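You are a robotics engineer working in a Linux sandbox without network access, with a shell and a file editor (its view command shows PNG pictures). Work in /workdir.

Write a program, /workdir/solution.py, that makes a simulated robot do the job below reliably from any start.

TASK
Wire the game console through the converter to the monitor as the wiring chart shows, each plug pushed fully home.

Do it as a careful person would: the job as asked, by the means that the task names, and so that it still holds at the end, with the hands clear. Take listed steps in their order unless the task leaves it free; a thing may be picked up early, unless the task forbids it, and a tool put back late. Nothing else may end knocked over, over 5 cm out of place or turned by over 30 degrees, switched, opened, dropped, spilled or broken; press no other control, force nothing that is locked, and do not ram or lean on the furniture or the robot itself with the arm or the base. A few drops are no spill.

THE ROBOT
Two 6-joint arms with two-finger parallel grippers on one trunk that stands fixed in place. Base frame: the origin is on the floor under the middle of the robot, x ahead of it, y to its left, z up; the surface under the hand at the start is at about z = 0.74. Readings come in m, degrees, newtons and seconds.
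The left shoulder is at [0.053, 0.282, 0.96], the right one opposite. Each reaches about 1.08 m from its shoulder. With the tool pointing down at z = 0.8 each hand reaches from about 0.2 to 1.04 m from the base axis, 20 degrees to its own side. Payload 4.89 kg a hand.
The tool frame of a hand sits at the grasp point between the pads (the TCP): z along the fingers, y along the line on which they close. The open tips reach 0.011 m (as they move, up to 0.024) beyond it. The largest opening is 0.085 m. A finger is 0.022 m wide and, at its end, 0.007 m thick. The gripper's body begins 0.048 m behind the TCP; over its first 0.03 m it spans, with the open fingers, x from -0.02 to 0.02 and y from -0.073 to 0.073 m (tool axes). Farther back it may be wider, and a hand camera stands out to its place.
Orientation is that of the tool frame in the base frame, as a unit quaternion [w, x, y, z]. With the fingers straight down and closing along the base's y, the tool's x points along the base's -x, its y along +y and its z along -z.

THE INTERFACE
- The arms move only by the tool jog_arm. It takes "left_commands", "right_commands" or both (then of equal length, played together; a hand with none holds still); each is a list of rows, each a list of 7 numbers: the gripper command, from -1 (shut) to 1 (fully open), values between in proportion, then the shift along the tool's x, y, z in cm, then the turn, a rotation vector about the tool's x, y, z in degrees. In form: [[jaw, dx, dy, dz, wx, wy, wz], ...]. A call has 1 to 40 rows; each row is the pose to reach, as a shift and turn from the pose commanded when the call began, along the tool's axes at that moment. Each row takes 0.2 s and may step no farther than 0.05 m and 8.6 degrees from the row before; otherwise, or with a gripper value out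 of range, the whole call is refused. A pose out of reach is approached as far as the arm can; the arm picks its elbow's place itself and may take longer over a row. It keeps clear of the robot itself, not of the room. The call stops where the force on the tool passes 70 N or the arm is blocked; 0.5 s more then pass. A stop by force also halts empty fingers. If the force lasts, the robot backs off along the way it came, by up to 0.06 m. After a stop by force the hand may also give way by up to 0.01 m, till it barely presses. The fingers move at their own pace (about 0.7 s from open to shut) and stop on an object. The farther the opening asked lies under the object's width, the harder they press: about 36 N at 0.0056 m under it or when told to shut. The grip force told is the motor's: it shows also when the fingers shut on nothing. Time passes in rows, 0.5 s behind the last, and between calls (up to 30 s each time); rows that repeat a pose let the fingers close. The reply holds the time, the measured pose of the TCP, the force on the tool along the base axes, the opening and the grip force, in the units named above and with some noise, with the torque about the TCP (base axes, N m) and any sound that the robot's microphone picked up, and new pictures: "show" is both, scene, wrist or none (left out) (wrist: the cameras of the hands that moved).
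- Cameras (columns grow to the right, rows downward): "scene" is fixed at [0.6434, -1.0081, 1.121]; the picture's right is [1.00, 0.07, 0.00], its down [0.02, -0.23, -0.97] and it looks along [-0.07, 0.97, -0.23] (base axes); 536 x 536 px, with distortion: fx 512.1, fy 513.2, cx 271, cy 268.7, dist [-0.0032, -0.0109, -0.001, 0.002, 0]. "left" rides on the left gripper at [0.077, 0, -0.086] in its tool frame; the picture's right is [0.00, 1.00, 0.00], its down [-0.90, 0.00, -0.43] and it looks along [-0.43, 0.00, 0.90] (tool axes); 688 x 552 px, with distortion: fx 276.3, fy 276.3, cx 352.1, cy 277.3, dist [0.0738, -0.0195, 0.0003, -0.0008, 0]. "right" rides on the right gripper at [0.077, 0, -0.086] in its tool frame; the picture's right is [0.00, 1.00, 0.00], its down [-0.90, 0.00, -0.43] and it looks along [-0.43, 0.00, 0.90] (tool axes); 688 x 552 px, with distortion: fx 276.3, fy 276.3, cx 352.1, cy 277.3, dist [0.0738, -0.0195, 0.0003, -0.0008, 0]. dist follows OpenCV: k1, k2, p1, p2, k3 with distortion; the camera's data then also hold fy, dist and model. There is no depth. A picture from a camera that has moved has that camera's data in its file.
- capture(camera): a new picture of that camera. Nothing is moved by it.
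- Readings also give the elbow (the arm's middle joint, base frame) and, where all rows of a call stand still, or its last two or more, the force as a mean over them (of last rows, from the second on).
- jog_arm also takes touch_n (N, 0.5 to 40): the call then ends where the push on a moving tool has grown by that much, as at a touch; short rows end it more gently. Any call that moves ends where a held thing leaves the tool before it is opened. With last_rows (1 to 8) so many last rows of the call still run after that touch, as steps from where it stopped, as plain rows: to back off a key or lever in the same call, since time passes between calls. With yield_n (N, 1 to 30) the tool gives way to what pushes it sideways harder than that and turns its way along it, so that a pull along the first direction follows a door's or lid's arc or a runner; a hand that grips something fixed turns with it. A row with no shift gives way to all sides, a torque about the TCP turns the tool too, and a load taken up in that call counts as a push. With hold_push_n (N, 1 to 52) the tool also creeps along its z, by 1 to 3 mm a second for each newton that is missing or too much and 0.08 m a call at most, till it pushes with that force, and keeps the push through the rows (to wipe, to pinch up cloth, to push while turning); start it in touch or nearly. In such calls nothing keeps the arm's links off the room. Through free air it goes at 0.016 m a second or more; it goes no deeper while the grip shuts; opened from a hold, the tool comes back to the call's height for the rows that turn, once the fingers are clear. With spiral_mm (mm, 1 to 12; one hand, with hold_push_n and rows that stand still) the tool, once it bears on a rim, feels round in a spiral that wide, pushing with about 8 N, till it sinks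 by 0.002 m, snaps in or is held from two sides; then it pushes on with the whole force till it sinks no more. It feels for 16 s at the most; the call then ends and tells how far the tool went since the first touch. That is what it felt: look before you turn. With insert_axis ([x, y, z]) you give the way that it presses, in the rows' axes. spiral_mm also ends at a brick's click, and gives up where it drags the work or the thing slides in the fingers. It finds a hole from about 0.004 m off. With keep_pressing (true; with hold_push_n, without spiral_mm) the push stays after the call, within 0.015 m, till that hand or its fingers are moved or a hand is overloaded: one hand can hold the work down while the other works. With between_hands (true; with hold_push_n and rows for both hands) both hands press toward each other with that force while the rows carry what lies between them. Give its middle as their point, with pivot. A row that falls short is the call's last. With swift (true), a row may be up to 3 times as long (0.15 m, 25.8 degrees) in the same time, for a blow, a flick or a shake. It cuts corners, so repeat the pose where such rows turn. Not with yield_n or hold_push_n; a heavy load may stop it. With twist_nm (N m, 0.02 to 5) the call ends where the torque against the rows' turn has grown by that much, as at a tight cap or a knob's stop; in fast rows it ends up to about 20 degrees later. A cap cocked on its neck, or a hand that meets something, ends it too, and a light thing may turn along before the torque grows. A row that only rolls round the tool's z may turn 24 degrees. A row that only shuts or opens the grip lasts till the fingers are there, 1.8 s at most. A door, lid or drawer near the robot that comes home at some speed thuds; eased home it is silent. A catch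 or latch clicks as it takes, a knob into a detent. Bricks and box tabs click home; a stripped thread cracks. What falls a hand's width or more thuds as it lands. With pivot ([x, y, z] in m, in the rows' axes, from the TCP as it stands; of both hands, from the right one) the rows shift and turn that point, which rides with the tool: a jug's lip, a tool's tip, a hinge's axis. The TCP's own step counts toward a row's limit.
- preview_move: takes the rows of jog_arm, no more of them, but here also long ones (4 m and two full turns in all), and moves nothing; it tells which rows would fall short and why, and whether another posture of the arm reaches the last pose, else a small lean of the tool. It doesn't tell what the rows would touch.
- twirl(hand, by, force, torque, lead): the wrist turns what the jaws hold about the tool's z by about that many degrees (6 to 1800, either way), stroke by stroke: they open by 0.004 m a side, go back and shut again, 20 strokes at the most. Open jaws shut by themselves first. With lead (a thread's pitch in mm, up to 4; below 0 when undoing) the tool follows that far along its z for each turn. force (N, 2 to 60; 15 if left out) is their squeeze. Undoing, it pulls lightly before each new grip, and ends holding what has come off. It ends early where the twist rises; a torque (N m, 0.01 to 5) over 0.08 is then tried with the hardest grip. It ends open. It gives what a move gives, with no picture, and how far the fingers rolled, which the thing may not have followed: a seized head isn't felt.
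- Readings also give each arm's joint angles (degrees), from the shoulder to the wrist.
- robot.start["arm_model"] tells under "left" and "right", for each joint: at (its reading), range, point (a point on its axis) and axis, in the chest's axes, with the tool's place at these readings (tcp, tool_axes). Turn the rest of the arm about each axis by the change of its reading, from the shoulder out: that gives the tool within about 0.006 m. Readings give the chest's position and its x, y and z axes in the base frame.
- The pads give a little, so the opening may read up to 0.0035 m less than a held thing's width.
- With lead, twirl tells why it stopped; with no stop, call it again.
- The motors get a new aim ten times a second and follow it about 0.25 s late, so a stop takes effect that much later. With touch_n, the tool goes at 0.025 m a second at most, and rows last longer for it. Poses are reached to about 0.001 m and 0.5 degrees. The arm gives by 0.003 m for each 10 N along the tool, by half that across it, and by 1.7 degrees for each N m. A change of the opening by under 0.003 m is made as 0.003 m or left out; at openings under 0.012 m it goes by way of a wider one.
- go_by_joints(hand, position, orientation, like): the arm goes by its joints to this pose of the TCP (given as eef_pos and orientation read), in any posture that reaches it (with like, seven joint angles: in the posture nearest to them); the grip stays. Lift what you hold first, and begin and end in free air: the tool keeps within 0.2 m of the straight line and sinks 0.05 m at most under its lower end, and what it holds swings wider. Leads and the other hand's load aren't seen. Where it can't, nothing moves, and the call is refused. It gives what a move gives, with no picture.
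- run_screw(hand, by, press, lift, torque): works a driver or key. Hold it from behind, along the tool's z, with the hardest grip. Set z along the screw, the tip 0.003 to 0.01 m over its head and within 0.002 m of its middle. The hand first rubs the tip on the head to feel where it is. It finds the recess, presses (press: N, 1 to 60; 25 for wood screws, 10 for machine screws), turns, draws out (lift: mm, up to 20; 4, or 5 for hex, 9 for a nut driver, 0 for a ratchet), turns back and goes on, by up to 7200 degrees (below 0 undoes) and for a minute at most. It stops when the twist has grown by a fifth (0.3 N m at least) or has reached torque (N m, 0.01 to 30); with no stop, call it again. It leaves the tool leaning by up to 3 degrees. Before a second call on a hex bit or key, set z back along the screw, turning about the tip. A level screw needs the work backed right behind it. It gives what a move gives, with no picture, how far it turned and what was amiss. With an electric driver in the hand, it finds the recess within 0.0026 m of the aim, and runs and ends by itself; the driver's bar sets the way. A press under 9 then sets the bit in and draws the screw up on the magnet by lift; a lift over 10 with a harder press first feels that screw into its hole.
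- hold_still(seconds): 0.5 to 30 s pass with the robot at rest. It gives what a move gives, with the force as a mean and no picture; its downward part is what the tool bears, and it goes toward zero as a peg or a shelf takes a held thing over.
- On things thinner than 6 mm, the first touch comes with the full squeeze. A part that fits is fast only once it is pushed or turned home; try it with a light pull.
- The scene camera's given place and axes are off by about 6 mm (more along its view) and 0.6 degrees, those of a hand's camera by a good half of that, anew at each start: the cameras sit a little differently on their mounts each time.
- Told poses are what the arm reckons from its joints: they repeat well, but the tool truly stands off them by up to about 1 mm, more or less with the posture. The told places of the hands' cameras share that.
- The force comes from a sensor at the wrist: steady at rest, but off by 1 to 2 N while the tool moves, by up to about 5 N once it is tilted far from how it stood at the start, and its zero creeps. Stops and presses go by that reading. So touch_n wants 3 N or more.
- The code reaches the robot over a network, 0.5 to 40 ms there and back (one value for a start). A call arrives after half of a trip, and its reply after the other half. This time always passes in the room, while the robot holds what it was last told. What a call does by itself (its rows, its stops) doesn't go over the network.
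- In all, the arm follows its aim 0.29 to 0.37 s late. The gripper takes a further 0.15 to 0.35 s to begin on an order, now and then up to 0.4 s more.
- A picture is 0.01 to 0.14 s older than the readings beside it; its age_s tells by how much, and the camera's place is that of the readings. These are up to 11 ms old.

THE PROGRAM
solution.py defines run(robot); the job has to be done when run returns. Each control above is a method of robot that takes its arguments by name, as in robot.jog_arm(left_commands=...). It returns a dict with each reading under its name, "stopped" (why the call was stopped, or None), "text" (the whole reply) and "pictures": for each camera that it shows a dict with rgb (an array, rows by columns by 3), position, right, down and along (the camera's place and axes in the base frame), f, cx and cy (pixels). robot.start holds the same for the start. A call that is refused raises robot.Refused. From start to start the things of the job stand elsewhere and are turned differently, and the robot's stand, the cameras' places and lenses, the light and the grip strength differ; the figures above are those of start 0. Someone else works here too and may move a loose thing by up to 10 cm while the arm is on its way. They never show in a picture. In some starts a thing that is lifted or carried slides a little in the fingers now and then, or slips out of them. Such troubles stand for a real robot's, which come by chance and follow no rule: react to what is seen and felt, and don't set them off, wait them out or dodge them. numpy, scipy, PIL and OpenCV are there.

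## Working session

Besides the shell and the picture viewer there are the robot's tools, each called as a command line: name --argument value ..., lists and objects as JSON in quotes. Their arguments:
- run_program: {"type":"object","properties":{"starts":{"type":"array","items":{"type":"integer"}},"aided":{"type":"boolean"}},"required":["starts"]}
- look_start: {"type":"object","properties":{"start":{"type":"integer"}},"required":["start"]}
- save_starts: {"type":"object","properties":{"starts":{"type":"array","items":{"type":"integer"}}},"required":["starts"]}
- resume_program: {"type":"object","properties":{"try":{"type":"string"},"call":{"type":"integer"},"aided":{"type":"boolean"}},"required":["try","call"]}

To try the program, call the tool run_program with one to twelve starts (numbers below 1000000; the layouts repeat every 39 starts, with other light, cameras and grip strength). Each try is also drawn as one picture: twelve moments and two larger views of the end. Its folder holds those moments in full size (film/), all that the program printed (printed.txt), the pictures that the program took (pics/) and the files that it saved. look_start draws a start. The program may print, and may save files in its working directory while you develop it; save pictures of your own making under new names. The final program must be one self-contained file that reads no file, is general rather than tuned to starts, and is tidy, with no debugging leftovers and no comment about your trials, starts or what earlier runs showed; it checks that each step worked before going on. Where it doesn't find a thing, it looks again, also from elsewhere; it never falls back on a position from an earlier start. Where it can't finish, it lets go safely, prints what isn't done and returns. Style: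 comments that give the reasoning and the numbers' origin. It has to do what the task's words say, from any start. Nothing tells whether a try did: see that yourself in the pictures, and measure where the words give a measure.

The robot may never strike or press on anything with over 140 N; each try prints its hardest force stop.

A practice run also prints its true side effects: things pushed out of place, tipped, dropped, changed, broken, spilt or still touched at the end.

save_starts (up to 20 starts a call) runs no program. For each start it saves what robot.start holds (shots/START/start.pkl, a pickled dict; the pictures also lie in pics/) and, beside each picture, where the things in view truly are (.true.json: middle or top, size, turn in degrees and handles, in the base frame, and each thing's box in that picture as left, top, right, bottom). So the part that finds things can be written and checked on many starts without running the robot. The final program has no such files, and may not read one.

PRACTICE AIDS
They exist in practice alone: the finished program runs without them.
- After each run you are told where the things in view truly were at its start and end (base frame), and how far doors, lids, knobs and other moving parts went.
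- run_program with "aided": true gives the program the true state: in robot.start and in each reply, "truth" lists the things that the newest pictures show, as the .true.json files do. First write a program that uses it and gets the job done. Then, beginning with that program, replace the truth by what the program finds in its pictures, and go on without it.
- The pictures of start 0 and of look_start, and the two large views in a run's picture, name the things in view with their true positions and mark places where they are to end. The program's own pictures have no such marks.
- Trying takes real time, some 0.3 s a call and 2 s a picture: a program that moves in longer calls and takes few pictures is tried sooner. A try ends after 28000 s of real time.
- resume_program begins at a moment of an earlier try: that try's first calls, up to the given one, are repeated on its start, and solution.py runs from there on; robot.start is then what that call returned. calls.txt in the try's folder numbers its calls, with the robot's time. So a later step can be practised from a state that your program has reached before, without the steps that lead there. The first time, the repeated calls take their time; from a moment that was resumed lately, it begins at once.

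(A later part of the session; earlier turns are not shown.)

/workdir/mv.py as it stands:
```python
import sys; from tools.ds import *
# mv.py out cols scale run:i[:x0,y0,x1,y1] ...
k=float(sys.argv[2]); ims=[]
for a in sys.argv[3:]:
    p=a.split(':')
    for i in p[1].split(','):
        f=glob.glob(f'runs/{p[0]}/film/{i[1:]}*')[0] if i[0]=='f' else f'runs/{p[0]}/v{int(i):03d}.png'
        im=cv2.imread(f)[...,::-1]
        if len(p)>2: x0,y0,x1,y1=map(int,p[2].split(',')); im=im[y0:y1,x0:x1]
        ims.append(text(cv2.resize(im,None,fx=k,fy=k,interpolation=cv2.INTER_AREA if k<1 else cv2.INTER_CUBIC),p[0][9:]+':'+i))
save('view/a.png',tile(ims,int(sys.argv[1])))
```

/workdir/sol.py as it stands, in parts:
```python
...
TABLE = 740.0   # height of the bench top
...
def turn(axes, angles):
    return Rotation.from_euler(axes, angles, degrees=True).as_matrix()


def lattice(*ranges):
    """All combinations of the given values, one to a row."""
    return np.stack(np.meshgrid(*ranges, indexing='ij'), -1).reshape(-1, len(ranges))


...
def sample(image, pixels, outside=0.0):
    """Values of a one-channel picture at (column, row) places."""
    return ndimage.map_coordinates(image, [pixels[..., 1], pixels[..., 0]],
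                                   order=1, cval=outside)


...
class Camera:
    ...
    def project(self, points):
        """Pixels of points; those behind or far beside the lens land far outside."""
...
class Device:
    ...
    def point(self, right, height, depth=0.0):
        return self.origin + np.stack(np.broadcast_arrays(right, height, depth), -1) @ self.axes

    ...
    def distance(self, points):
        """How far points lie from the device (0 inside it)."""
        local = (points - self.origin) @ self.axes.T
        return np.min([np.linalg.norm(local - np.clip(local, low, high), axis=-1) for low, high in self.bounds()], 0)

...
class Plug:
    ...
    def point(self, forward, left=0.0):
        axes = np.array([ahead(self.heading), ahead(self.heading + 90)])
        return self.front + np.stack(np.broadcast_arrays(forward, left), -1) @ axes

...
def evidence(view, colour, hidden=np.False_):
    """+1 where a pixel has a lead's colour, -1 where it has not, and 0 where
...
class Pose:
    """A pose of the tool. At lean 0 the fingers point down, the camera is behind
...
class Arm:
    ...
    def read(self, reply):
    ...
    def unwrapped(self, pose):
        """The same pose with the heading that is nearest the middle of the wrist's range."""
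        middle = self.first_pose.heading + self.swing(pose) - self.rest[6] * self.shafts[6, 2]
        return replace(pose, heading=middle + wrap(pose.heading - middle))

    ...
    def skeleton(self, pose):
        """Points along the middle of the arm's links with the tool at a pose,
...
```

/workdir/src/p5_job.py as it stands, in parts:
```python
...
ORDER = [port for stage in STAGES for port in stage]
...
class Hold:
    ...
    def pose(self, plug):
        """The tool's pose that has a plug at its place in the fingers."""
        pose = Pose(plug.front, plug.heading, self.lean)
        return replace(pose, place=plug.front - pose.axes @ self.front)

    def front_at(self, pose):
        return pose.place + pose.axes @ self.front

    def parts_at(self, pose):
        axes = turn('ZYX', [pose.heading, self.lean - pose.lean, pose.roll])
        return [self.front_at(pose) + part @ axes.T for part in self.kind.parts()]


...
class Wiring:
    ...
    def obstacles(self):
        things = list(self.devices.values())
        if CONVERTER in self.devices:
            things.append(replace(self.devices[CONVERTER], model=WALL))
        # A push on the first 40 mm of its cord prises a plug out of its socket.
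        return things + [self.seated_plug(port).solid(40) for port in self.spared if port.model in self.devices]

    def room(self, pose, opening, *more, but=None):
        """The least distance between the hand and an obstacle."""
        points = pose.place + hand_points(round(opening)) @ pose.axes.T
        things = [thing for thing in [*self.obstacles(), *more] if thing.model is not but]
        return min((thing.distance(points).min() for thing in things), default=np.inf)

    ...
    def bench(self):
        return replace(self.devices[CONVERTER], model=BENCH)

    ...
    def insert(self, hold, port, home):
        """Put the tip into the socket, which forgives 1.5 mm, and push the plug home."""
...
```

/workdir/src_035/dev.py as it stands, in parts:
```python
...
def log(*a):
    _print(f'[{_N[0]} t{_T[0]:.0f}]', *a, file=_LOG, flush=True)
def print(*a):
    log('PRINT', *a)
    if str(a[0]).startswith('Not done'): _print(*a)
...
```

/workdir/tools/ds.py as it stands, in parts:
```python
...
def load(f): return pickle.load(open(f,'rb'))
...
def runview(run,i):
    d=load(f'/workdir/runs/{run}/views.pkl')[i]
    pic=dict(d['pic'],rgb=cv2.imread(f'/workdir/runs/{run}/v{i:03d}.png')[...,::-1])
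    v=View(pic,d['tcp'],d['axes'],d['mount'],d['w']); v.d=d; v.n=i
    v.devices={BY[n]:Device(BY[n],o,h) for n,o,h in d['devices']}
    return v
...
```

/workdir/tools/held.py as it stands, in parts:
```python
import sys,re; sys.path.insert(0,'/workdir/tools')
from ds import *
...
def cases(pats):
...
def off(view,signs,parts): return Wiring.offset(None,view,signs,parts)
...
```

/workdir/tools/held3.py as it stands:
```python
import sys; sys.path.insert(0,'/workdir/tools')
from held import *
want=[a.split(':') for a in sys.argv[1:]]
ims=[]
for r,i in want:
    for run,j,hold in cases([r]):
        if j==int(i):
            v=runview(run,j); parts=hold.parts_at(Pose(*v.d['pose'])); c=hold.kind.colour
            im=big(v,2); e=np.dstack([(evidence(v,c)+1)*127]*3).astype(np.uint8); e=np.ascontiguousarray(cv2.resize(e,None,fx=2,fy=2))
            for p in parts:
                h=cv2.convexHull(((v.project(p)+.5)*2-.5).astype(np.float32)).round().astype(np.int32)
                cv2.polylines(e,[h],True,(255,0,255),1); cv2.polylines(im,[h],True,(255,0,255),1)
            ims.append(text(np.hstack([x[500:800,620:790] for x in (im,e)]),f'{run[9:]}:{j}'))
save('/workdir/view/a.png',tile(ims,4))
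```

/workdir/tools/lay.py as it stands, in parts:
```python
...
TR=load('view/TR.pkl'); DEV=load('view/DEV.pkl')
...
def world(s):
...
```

View /workdir/view/a.png

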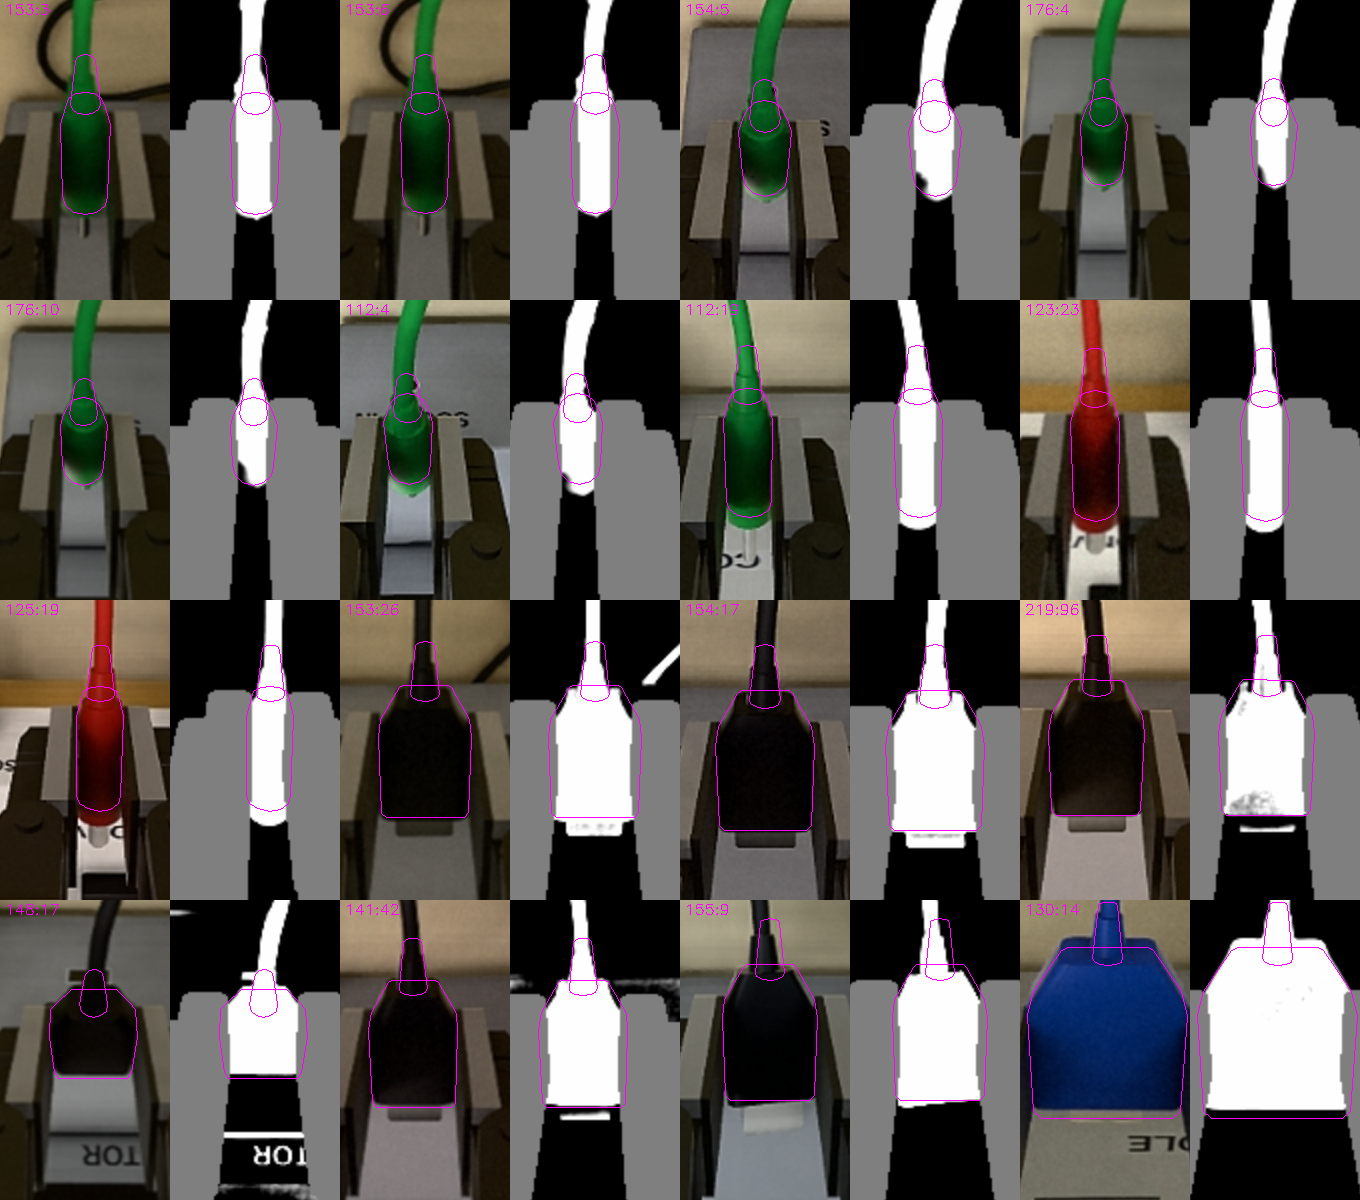

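```bash
cd /workdir; cat > tools/held4.py <<'EOF'
import sys; sys.path.insert(0,'/workdir/tools')
from held import *
def edge(view,hold,pose):
    kind=hold.kind
    axes = turn('ZYX', [pose.heading, hold.lean - pose.lean, pose.roll])
    steps=np.arange(-12,12.1,0.25)
    lines=hold.front_at(pose)+lattice(steps,[-1.5,0,1.5],[kind.height/2])@axes.T
    body=-np.log(view.rgb.mean(2)+12) if kind.colour=='black' else view.colours[kind.colour]
    prof=sample(body,view.project(lines)).reshape(len(steps),-1).mean(1)
    fall=-ndimage.gaussian_filter1d(prof,3,order=1)/0.25
    return steps[fall.argmax()],fall.max()
out=[]
for run,i,hold in cases(sys.argv[1:]):
    v=runview(run,i); p=Pose(*v.d['pose']); c=hold.kind.colour
    out.append((run,i,hold.kind.name,off(v,evidence(v,c),hold.parts_at(p)),edge(v,hold,p),hold.lean))
for k in sorted({o[2] for o in out}):
    r=[o for o in out if o[2]==k]
    a=np.array([o[4] for o in r]); print(k,len(r),'fall',np.percentile(a[:,1],[0,5,50,95]).round(2),'slip',np.percentile(a[:,0],[5,25,50,75,95]).round(1))
    for o in r:
        if abs(o[3][1])>2.5 and k!='screen' or abs(o[4][0])>2: print('   ',o[0],o[1],np.round(o[3],2),np.round(o[4],2),o[5])
EOF
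python tools/held4.py '03[5678]*' '028*' '024*' '021*' 
```

```text
flat power 71 fall [0.45 0.47 0.49 0.51] slip [-0.9 -0.2  0.   0.2  1. ]
    021_start14 37 [ 0.46  6.1  -0.24] [5.75 0.51] 0
round power 72 fall [0.46 0.48 0.49 0.5 ] slip [-0.8 -0.5 -0.2  0.2  1.4]
    035_start123 23 [ 0.44  3.93 -0.3 ] [3.25 0.49] 0
    035_start125 19 [0.43 5.5  0.15] [4.75 0.5 ] 0
    038_start155 63 [0.45 2.39 0.17] [2.25 0.51] 0
    038_start219 100 [ 0.47  2.46 -0.44] [2.25 0.49] 0
screen 154 fall [0.31 0.47 0.76 1.03] slip [-1.5 -0.8 -0.5  0.   3. ]
    035_start124 6 [ 0.52  1.53 -0.16] [2.5  0.54] 10
    036_start134 32 [ 0.54  1.76 -0.08] [2.5  0.52] 10
    036_start135 12 [ 0.49  4.67 -0.3 ] [5.   0.45] 0
    037_start144 13 [ 0.54  2.99 -0.21] [3.75 0.48] 10
    037_start146 15 [ 0.54  2.04 -0.03] [3.   0.58] 10
    037_start148 17 [ 0.57 -2.    0.08] [-2.75  0.56] 30
    037_start150 5 [ 0.54  2.   -0.04] [2.5  0.58] 10
    038_start131 16 [ 0.52  3.52 -0.24] [4.25 0.4 ] 0
    038_start155 71 [0.54 2.23 0.03] [3.   0.61] 10
    028_start105 12 [ 0.54  2.28 -0.2 ] [3.   0.53] 10
    028_start53 23 [ 0.54  2.1  -0.1 ] [3.   0.57] 10
    024_start66 17 [ 0.54  2.65 -0.28] [2.75 0.53] 10
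    024_start66 20 [0.43 4.52 0.05] [6.75 0.31] 10
    021_start12 34 [ 0.5   4.21 -0.17] [4.25 0.45] 0
    021_start12 47 [ 0.43  0.82 -2.66] [-11.25   0.36] 20
    021_start12 49 [ 0.39  3.62 -2.13] [3.   0.73] 30
    021_start14 31 [ 0.61 -8.3  -0.03] [-8.    0.69] 0
    021_start30 34 [ 0.54 -4.12 -0.2 ] [-3.75  0.8 ] 0
    021_start36 23 [ 0.54  2.   -0.05] [3.   0.62] 10
    021_start7 16 [0.53 1.88 0.07] [2.5  0.57] 10
sound 152 fall [0.23 0.29 0.48 0.5 ] slip [-0.8 -0.2  0.   0.5  1.2]
    036_start136 3 [ 0.45  2.31 -0.26] [2.5  0.44] 10
    038_start153 3 [ 0.44 -8.21 -0.74] [1.25 0.43] 10
    038_start153 6 [ 0.42 -9.93 -0.18] [0.5  0.42] 10
    038_start153 12 [ 0.44 -2.56 -0.35] [1.   0.38] 10
    038_start154 5 [ 0.46 -4.27 -0.34] [2.25 0.29] 30
    038_start176 4 [ 0.42 -3.28 -0.47] [1.25 0.27] 30
    038_start176 10 [ 0.42 -6.04 -0.41] [0.25 0.23] 30
    028_start112 4 [ 0.45  3.13 -0.58] [7.   0.29] 30
    028_start112 19 [ 0.46  3.81 -0.24] [3.5  0.47] 0
    021_start11 3 [ 0.44  7.27 -0.39] [6.  0.5] 0
    021_start30 8 [  0.45 -16.97   1.86] [0.25 0.28] 0
    021_start30 10 [  0.49 -15.04   1.02] [-0.5  0.3] 0
    021_start30 12 [  0.48 -15.16   1.06] [-1.   0.3] 0
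video 150 fall [0.36 0.48 0.5  0.52] slip [-1.2 -0.8 -0.5 -0.2  0.2]
    035_start130 14 [ 0.7  -2.64  0.15] [-2.5   0.52] 0
    037_start140 18 [ 0.67 -2.39 -0.2 ] [-2.75  0.49] 10
    024_start69 14 [ 0.67 -1.32 -0.03] [-2.75  0.36] 30
```

```bash
cd /workdir; sed -i 's/return steps\[fall.argmax()\],fall.max()/return steps[(fall*(1-abs(steps)\/16)).argmax()],fall.max()/' tools/held4.py; python tools/held4.py '03[5678]*' '028*' '024*' '021*' | awk '/fall/ || /./' | grep -vE "\[-?[0-2]\.[0-9 ]* +0\.[0-9 ]*\] [0-9]+$"; python tools/held3.py 028_start112:4 024_start66:20 021_start12:47 021_start12:49 021_start14:31 021_start30:34 021_start30:8 021_start11:3 021_start14:37 036_start135:12 038_start131:16 021_start12:34
```

```text
flat power 71 fall [0.45 0.47 0.49 0.51] slip [-0.8 -0.2  0.   0.2  1. ]
    021_start14 37 [ 0.46  6.1  -0.24] [5.5  0.51] 0
round power 72 fall [0.46 0.48 0.49 0.5 ] slip [-0.8 -0.3  0.   0.2  1.4]
    035_start123 23 [ 0.44  3.93 -0.3 ] [3.25 0.49] 0
    035_start125 19 [0.43 5.5  0.15] [4.75 0.5 ] 0
screen 154 fall [0.31 0.47 0.76 1.03] slip [-1.3 -0.8 -0.5  0.   2.6]
    037_start144 13 [ 0.54  2.99 -0.21] [3.75 0.48] 10
    037_start146 15 [ 0.54  2.04 -0.03] [3.   0.58] 10
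    038_start155 71 [0.54 2.23 0.03] [3.   0.61] 10
    028_start105 12 [ 0.54  2.28 -0.2 ] [3.   0.53] 10
    024_start66 20 [0.43 4.52 0.05] [6.   0.31] 10
    021_start12 49 [ 0.39  3.62 -2.13] [3.   0.73] 30
    021_start14 31 [ 0.61 -8.3  -0.03] [-8.    0.69] 0
    021_start30 34 [ 0.54 -4.12 -0.2 ] [-3.5  0.8] 0
    021_start36 23 [ 0.54  2.   -0.05] [3.   0.62] 10
sound 152 fall [0.23 0.29 0.48 0.5 ] slip [-0.8 -0.2  0.   0.5  1.2]
    028_start112 4 [ 0.45  3.13 -0.58] [6.75 0.29] 30
    028_start112 19 [ 0.46  3.81 -0.24] [3.5  0.47] 0
    021_start11 3 [ 0.44  7.27 -0.39] [6.  0.5] 0
video 150 fall [0.36 0.48 0.5  0.52] slip [-1.1 -0.8 -0.5 -0.2  0. ]
```

View /workdir/view/a.png

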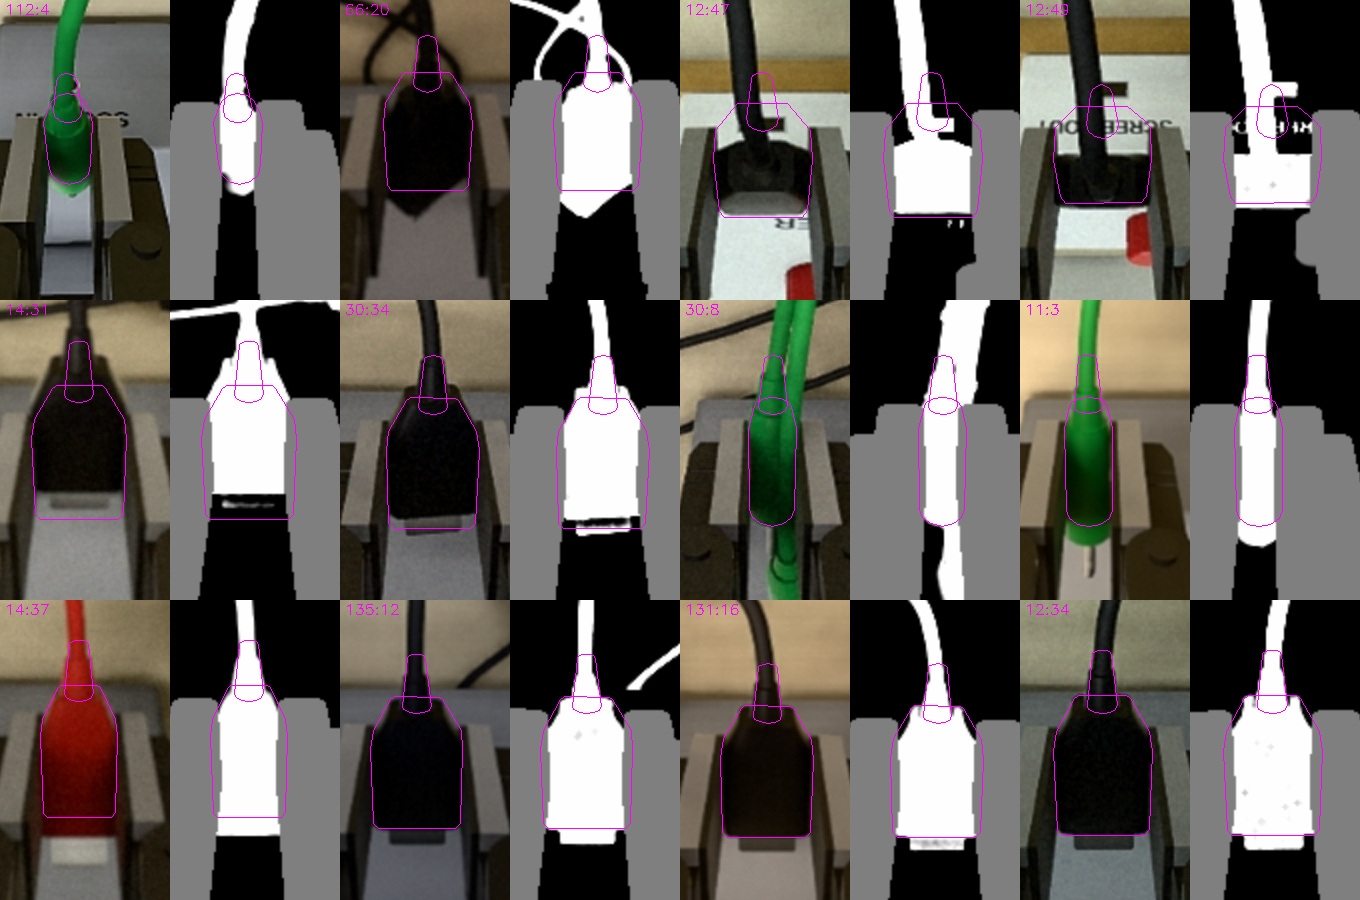

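```bash
cd /workdir; cat > tools/stuck.py <<'EOF'
import sys; sys.path.insert(0,'/workdir/tools')
from ds import *
class R: pass
r=R(); r.start=load('/workdir/shots/36/start.pkl'); J=Wiring(r)
v=runview('038_start153',38); J.devices=v.devices; J.seated=J.spared={p for p in ORDER if str(p) in v.d['seated']}
a=J.arms[0]; print(a.limits, a.rest, a.first_pose, a.shafts[6])
for z in (823,850,900,950,1030):
    p=Pose(np.array([802,-401,z*1.]),164.0)
    s=a.skeleton(a.unwrapped(p))
    print(z,a.unwrapped(p).heading,J.room(p,31),s is None or [round(t.distance(s).min()) for t in J.obstacles()])
EOF
python tools/stuck.py; grep -n "^\[19[6-9]\|^\[20[0-3].*jog" runs/038_start153/log.txt | grep jog | cut -c1-150; tail -3 runs/038_start153/calls.txt | cut -c1-300
```

```text
[[-170.  170.]
 [ -95.  112.]
 [   0.    0.]
 [   2.  164.]
 [ -66.  273.]
 [-170.  170.]
 [-175.  175.]] [-18.48  10.61   0.    96.26 106.88  89.99 -18.48] Pose(place=array([ 627.3, -468.3, 1021.9]), heading=np.float64(0.0), lean=np.float64(-0.0), roll=np.float64(0.0)) [ 1.e-04  2.e-04 -1.e+00]
823 164.0 115.58121581498413 [445, 304, 254, 495, 371, 516, 456, 230]
850 164.0 123.16763162208545 [455, 320, 272, 495, 385, 528, 470, 252]
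900 164.0 149.5808426842874 [478, 351, 294, 495, 415, 531, 494, 296]
950 164.0 185.95319711392253 [504, 387, 311, 495, 448, 534, 522, 341]
1030 164.0 252.2965233335819 [553, 450, 351, 495, 506, 536, 539, 415]
366:[196 t514]   jog r 16  P[778.4, -384.3, 833.2] h153.7 l-0.0 F [0.2, -0.4, 0.5] w 31.3   
367:[197 t515]   jog r 2 {'show': 'wrist'} P[778.5, -384.2, 833.2] h153.5 l-0.0 F [-0.2, -0.4, 0.5] w 31.3   
372:[198 t518]   jog r 6  P[798.6, -400.1, 784.1] h164.0 l-0.0 F [-0.6, -0.1, 0.1] w 31.3   
373:[199 t520]   jog r 6 {'touch_n': 7.0} P[797.8, -400.3, 767.9] h164.0 l0.0 F [-0.5, 0.4, 0.6] w 31.3   
374:[200 t521]   jog r 1  P[797.8, -400.2, 768.0] h164.0 l0.0 F [-0.6, 0.2, 1.0] w 20.5   
375:[201 t524]   jog r 10 {'touch_n': 25.0} P[798.7, -401.1, 764.1] h164.0 l-0.0 F [-0.2, -0.3, 3.0] w 10.9 the force on the tool changed by as much a
376:[202 t525]   jog r 1  P[798.9, -401.0, 763.3] h164.0 l-0.0 F [-0.6, -0.7, 1.1] w 30.7   
377:[203 t527]   jog r 4  P[802.2, -401.5, 823.0] h164.0 l-0.0 F [-0.4, -0.2, -0.3] w 30.7   
201 523.9 s jog_arm
202 525.4 s jog_arm
203 526.9 s jog_arm
```

```bash
cd /workdir; ./lg 038_start219 1 30; ls runs/038_start219 | head -8; python mv.py 2 1 038_start219:1,2,3,4
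```

```text
[1] l 13 P[308,568,1139.1] h31.2 l0.2 F [-0,-0,-0.4] w 85.2 
[2] r 7 P[586,-18,1010.1] h20.0 l24.8 F [0,-1,0.6] w 85.2 
[3] VIEW 0 look_from
[3] search_devices -> <console [575,198.9] h47.1 s0.95 v1.00> <converter [697,23.9] h45.0 s0.95 v1.00> <monitor [860,-62.0] h9.1 s0.89 v1.00>
[3] slide_path -> (<monitor [860,-62.0] h9.1 s0.89 v1.00> <monitor [869,-109.0] h15.1 s0.89 v1.00>)
[4] r 15 P[316,-557,1139.1] h-28.1 l-0.1 F [-0,-0,0.2] w 85.2 
[5] l 19 P[900,90,864.7] h-87.3 l17.8 F [0,-0,0.5] w 40.5 
[6] l 8 T8 P[900,89,795.5] h-87.4 l17.7 F [0,0,0.5] w 40.5 
[7] l 21 T38 P[897,39,795.7] h-81.3 l17.3 F [-17,-2,1.6] w 40.8 
[8] l 4 P[895,47,875.4] h-81.6 l18.0 F [-0,-1,0.3] w 40.5 
[9] l 20 P[307,569,1139.4] h31.2 l0.2 F [0,-0,-0.1] w 85.2 
[10] r 16 P[741,-132,939.5] h15.1 l19.9 F [-0,-0,0.4] w 85.2 
[11] VIEW 1 look_from
[11] refit <monitor [867,-102.2] h13.6 s0.89 v1.00> -> True <monitor [869,-103.0] h14.3 s0.96 v1.00>
[11] note_plugs -> (<screen [707,-121.6] h136 s0.93> <screen [738,-89.8] h135 s0.92>)
[12] r 6 P[591,-82,1009.3] h44.8 l10.0 F [-0,-0,0.7] w 85.2 
[13] VIEW 2 look_from
[13] note_plugs -> (<round power [569,-104.2] h136 s0.97> <flat power [600,-72.4] h135 s0.95> <video [483,-25.1] h-63 s0.92> <video [541,4.7] h-62 s0.
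[13] next_port -> monitor SOUND IN
[14] r 8 P[638,-243,832.6] h12.2 l-0.0 F [-0,0,0.5] w 21.3 
[15] VIEW 3 inspect
[15] note_plugs -> (<round power [568,-103.9] h135 s0.98> <flat power [600,-72.5] h134 s0.95> <sound [617,-247.0] h12 s0.90> <sound [602,-210.6] h18 s
[15] clutter <sound [617,-247.0] h12 s0.90> 0
[15] approach -> (<sound [617,-247.0] h12 s0.90> H(sound l0 [-15,0,22.1]))
[16] r 5 P[602,-250,784.1] h12.3 l-0.0 F [0,0,0.6] w 21.3 
[17] r 6 T7 P[602,-250,767.1] h12.3 l-0.0 F [-0,0,0.7] w 21.3 
[18] r 1 P[602,-250,767.1] h11.8 l-0.0 F [-0,-0,0.4] w 11.6 
[19] r 10 T25 P[603,-250,766.7] h11.8 l0.2 F [0,0,1.8] w 11.6 TOUCH
[19] pick -> H(sound l0 [-14,0,21.1])
[20] r 3 T7 P[603,-250,824.5] h11.8 l0.2 F [-0,0,0.3] w 0.0 the held thing left the tool; the commanded pose is now the measured o 
[21] r 8 T7 P[841,-197,840.2] h14.1 l12.2 F [-0,-0,0.9] w 0.0 {'heard': 'thud,thud'} 
[22] r 1 P[841,-197,840.2] h14.1 l12.2 F [0,-0,0.9] w 20.7 
[23] r 4 P[838,-197,900.6] h14.1 l12.2 F [0,-0,0.4] w 20.7 
[23] lay_down -> None
[23] PRINT monitor SOUND IN: the plug slipped in the fingers
[23] next_port -> monitor SOUND IN
[24] r 8 P[591,-82,1010.7] h45.0 l9.9 F [0,-0,0.6] w 85.2 
[25] VIEW 4 look_from
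[25] note_plugs -> (<round power [569,-104.0] h135 s0.97> <flat power [600,-72.3] h134 s0.94> <video [483,-24.7] h-63 s0.92> <video [541,4.9] h-62 s0.
[26] r 6 P[753,-188,949.9] h44.9 l10.0 F [-0,0,1.0] w 85.2 
[27] VIEW 5 look_from
[27] note_plugs -> (<round power [568,-103.7] h135 s0.96> <flat power [599,-72.2] h135 s0.96> <screen [707,-121.5] h135 s0.94> <screen [737,-90.0] h13
[28] r 9 P[498,65,950.0] h44.8 l10.0 F [-0,-0,1.1] w 85.2 
[29] VIEW 6 look_from
[29] note_plugs -> (<video [484,-26.0] h-63 s0.95> <video [542,3.2] h-62 s0.94> <round power [570,-105.5] h135 s0.92> <flat power [602,-74.9] h134 s0.
[30] r 9 P[634,-237,940.2] h64.9 l10.0 F [-0,0,0.7] w 85.2 
calls.txt
film
film.png
log.txt
pics
printed.txt
solution.py
v000.png
```

View /workdir/view/a.png

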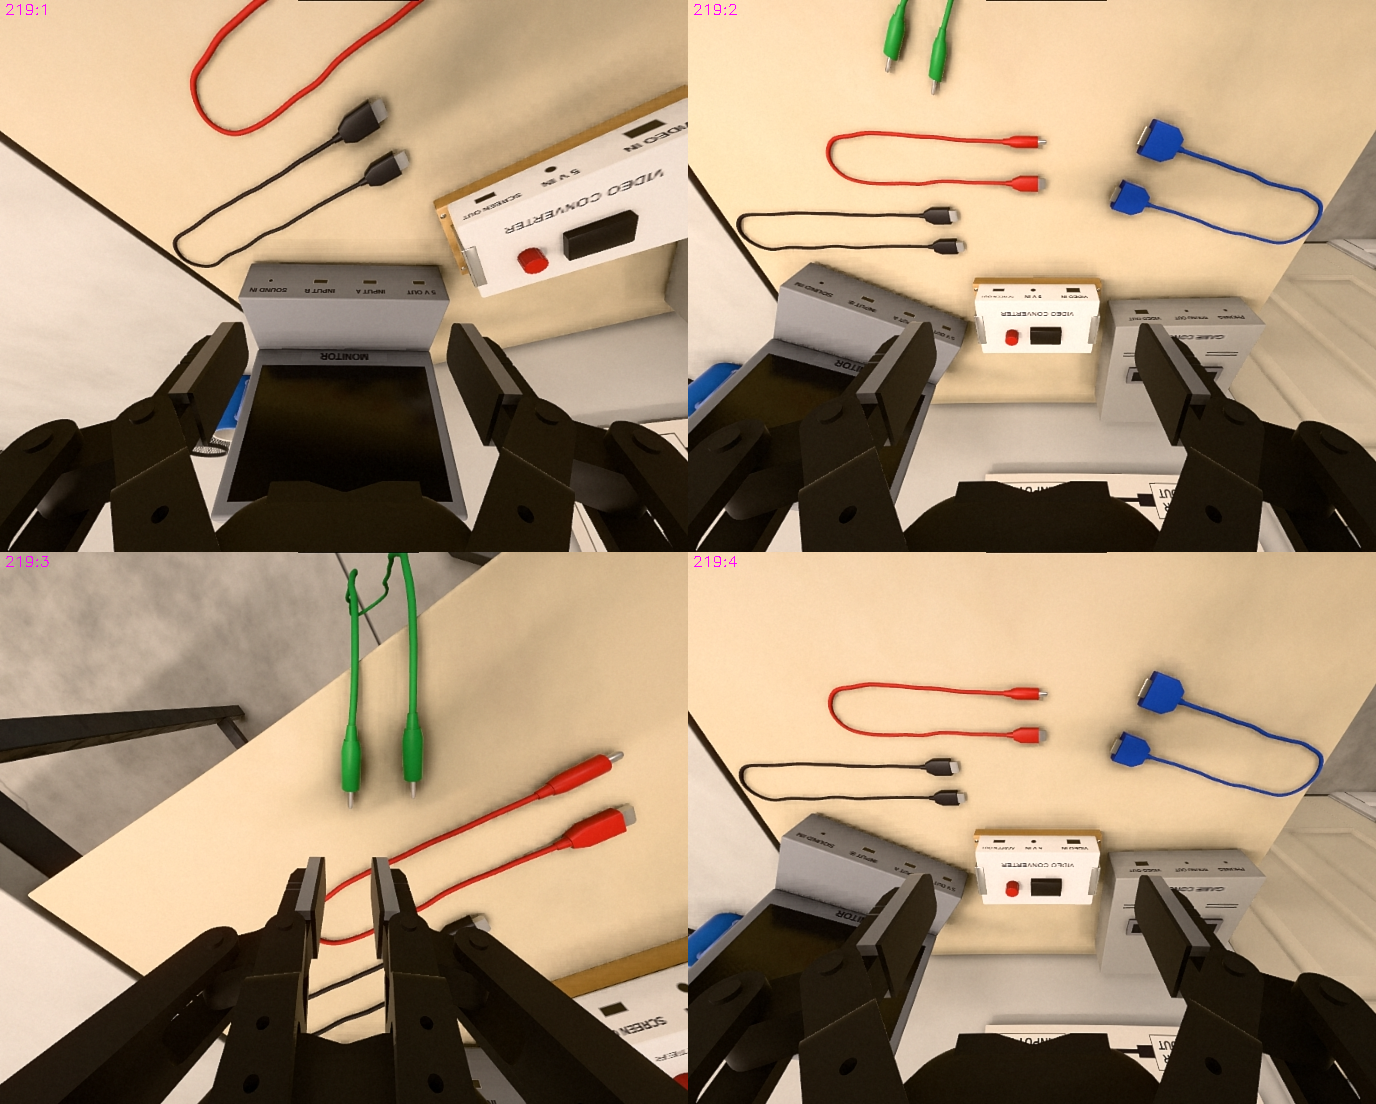

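```bash
cd /workdir; cat tools/lay.py; ls shots/24 shots/24/pics; python - <<'EOF'
import json,glob
print(open(sorted(glob.glob('/workdir/shots/24/pics/*scene*.true.json'))[0]).read()[:2500])
EOF
```

```text
from ds import *
TR=load('view/TR.pkl'); DEV=load('view/DEV.pkl')
class R: start=None
def world(s):
    R.start=load(f'shots/{s}/start.pkl'); W=Wiring(R)
    o,h=DEV[s][:2]
    if s==14: o,h=np.array([711,24.3,740]),0
    W.devices={CONVERTER:Device(CONVERTER,at_height(o,740),h)}
    plugs=[]
    for t in TR[s]:
        n=t['name']; c=1000*np.array(t['centre']); hd=t.get('yaw',0)+90
        if n=='game console': W.devices[CONSOLE]=Device(CONSOLE,at_height(c-125*ahead(hd),740),hd)
        if n=='rig monitor': W.devices[MONITOR]=Device(MONITOR,at_height(c-75*ahead(hd),740),hd)
        if n.endswith('plug'):
            k={'video':VIDEO,'sound':JACK,'screen':SCREEN}.get(n.split()[0]) or (USB if t['size'][0]>.015 else BARREL)
            plugs.append(Plug(k,at_height(c+k.length/2*ahead(hd),740+k.height/2),hd)); plugs[-1].t=t
    if MONITOR in W.devices and W.access(W.devices[MONITOR])<3: W.devices[MONITOR]=W.slide_path()[-1]
    return W,plugs
shots/24:
pics
start.pkl

shots/24/pics:
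000_left.json
000_left.png
000_left.true.json
000_right.json
000_right.png
000_right.true.json
000_scene.json
000_scene.png
000_scene.true.json
{"time_s": 0.0, "things": [{"name": "video lead", "centre": [0.441, 0.126, 0.743], "corners": [[0.464, 0.011, 0.747], [0.521, 0.04, 0.747], [0.415, 0.22, 0.742], [0.379, 0.197, 0.742]], "top_z": 0.747, "box": [212, 274, 256, 301]}, {"name": "video lead plug", "centre": [0.475, -0.01, 0.747], "size": [0.034, 0.015, 0.051], "yaw": -153.0, "tilt": 90, "foot_top_z": [0.74, 0.755], "box": [219, 301, 238, 314]}, {"name": "video lead plug", "centre": [0.532, 0.02, 0.747], "size": [0.034, 0.015, 0.051], "yaw": -153.0, "tilt": 90, "foot_top_z": [0.74, 0.755], "box": [250, 299, 269, 312]}, {"name": "sound lead", "centre": [0.485, -0.258, 0.598], "corners": [[0.474, -0.279, 0.467], [0.581, -0.254, 0.749], [0.568, -0.223, 0.75], [0.439, -0.239, 0.439]], "top_z": 0.75, "box": [173, 350, 243, 524]}, {"name": "sound lead plug", "centre": [0.604, -0.249, 0.747], "size": [0.012, 0.012, 0.052], "yaw": -80.0, "tilt": 86, "foot_top_z": [0.737, 0.757], "box": [243, 357, 273, 365]}, {"name": "sound lead plug", "centre": [0.59, -0.214, 0.747], "size": [0.012, 0.012, 0.052], "yaw": -73.0, "tilt": 84, "foot_top_z": [0.736, 0.758], "box": [240, 348, 270, 356]}, {"name": "power lead", "centre": [0.682, -0.187, 0.742], "corners": [[0.594, -0.13, 0.746], [0.731, -0.257, 0.742], [0.754, -0.236, 0.742], [0.625, -0.099, 0.745]], "top_z": 0.746, "box": [269, 331, 350, 375]}, {"name": "power lead plug", "centre": [0.578, -0.114, 0.746], "size": [0.012, 0.012, 0.048], "yaw": 45.0, "tilt": 90, "foot_top_z": [0.74, 0.752], "box": [257, 326, 272, 336]}, {"name": "power lead plug", "centre": [0.61, -0.083, 0.745], "size": [0.017, 0.01, 0.047], "yaw": 45.0, "tilt": 90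, "foot_top_z": [0.74, 0.75], "box": [275, 322, 292, 332]}, {"name": "screen lead", "centre": [0.834, -0.213, 0.742], "corners": [[0.733, -0.148, 0.745], [0.895, -0.295, 0.742], [0.921, -0.27, 0.742], [0.763, -0.116, 0.745]], "top_z": 0.745, "box": [344, 341, 455, 397]}, {"name": "screen lead plug", "centre": [0.717, -0.133, 0.745], "size": [0.021, 0.011, 0.047], "yaw": 46.0, "tilt": 90, "foot_top_z": [0.74, 0.751], "box": [326, 336, 345, 348]}, {"name": "screen lead plug", "centre": [0.747, -0.101, 0.745], "size": [0.021, 0.011, 0.047], "yaw": 46.0, "tilt": 90, "foot_top_z": [0.74, 0.751], "box": [345, 331, 366, 343]}, {"name": "light switch rocker", "centre": [0.837, 0.342, 1.193], "handles": [[0.838, 0.343, 1.173]], "moves": "turns", "axis": [0.71, -0.71, 0.0], "pivot": [0.838, 0.343, 1.193], "now": 7.0, "shut_open": [-7.0, 7.0],
```

```bash
cd /workdir; cat > tools/hang.py <<'EOF'
import sys; sys.path.insert(0,'/workdir/tools')
from lay import *
for s in range(39):
    W,plugs=world(s); B=W.bench(); row=[]
    low={t['name'].split()[0]:min(c[2] for c in t['corners']) for t in TR[s] if t['name'].endswith('lead') and 'corners' in t}
    for p in plugs:
        d=np.arange(0,400,5.); pts=p.point(-d); pts[:,2]=TABLE
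        off=B.distance(pts)>0.5
        e=d[off.argmax()] if off.any() else 999
        n=p.t['name'].split()[0]
        if low.get(n,1)<0.72 or e<200: row.append(f"{n}:{e:.0f}(low {low.get(n,9):.2f} h{p.heading-B.heading:.0f})")
    if row: print(s,*row)
EOF
python tools/hang.py
```

```text
3 video:195(low 0.74 h-76)
7 video:190(low 0.74 h-117)
11 video:175(low 0.74 h-120)
12 sound:125(low 0.70 h-65) sound:250(low 0.70 h-68)
14 sound:290(low 0.71 h-61) sound:365(low 0.71 h-61)
16 sound:190(low 0.72 h-80) sound:290(low 0.72 h-74)
17 video:185(low 0.74 h-93) video:190(low 0.74 h-93)
23 sound:90(low 0.71 h-71) sound:265(low 0.71 h-74)
24 sound:75(low 0.44 h-35) sound:85(low 0.44 h-28)
29 video:195(low 0.74 h-85) video:190(low 0.74 h-85)
30 video:190(low 0.74 h268) video:195(low 0.74 h268) sound:205(low 0.71 h-72) sound:320(low 0.71 h-70)
32 video:185(low 0.74 h-121)
33 video:175(low 0.73 h-89) video:175(low 0.73 h-89)
34 video:195(low 0.74 h-76)
```

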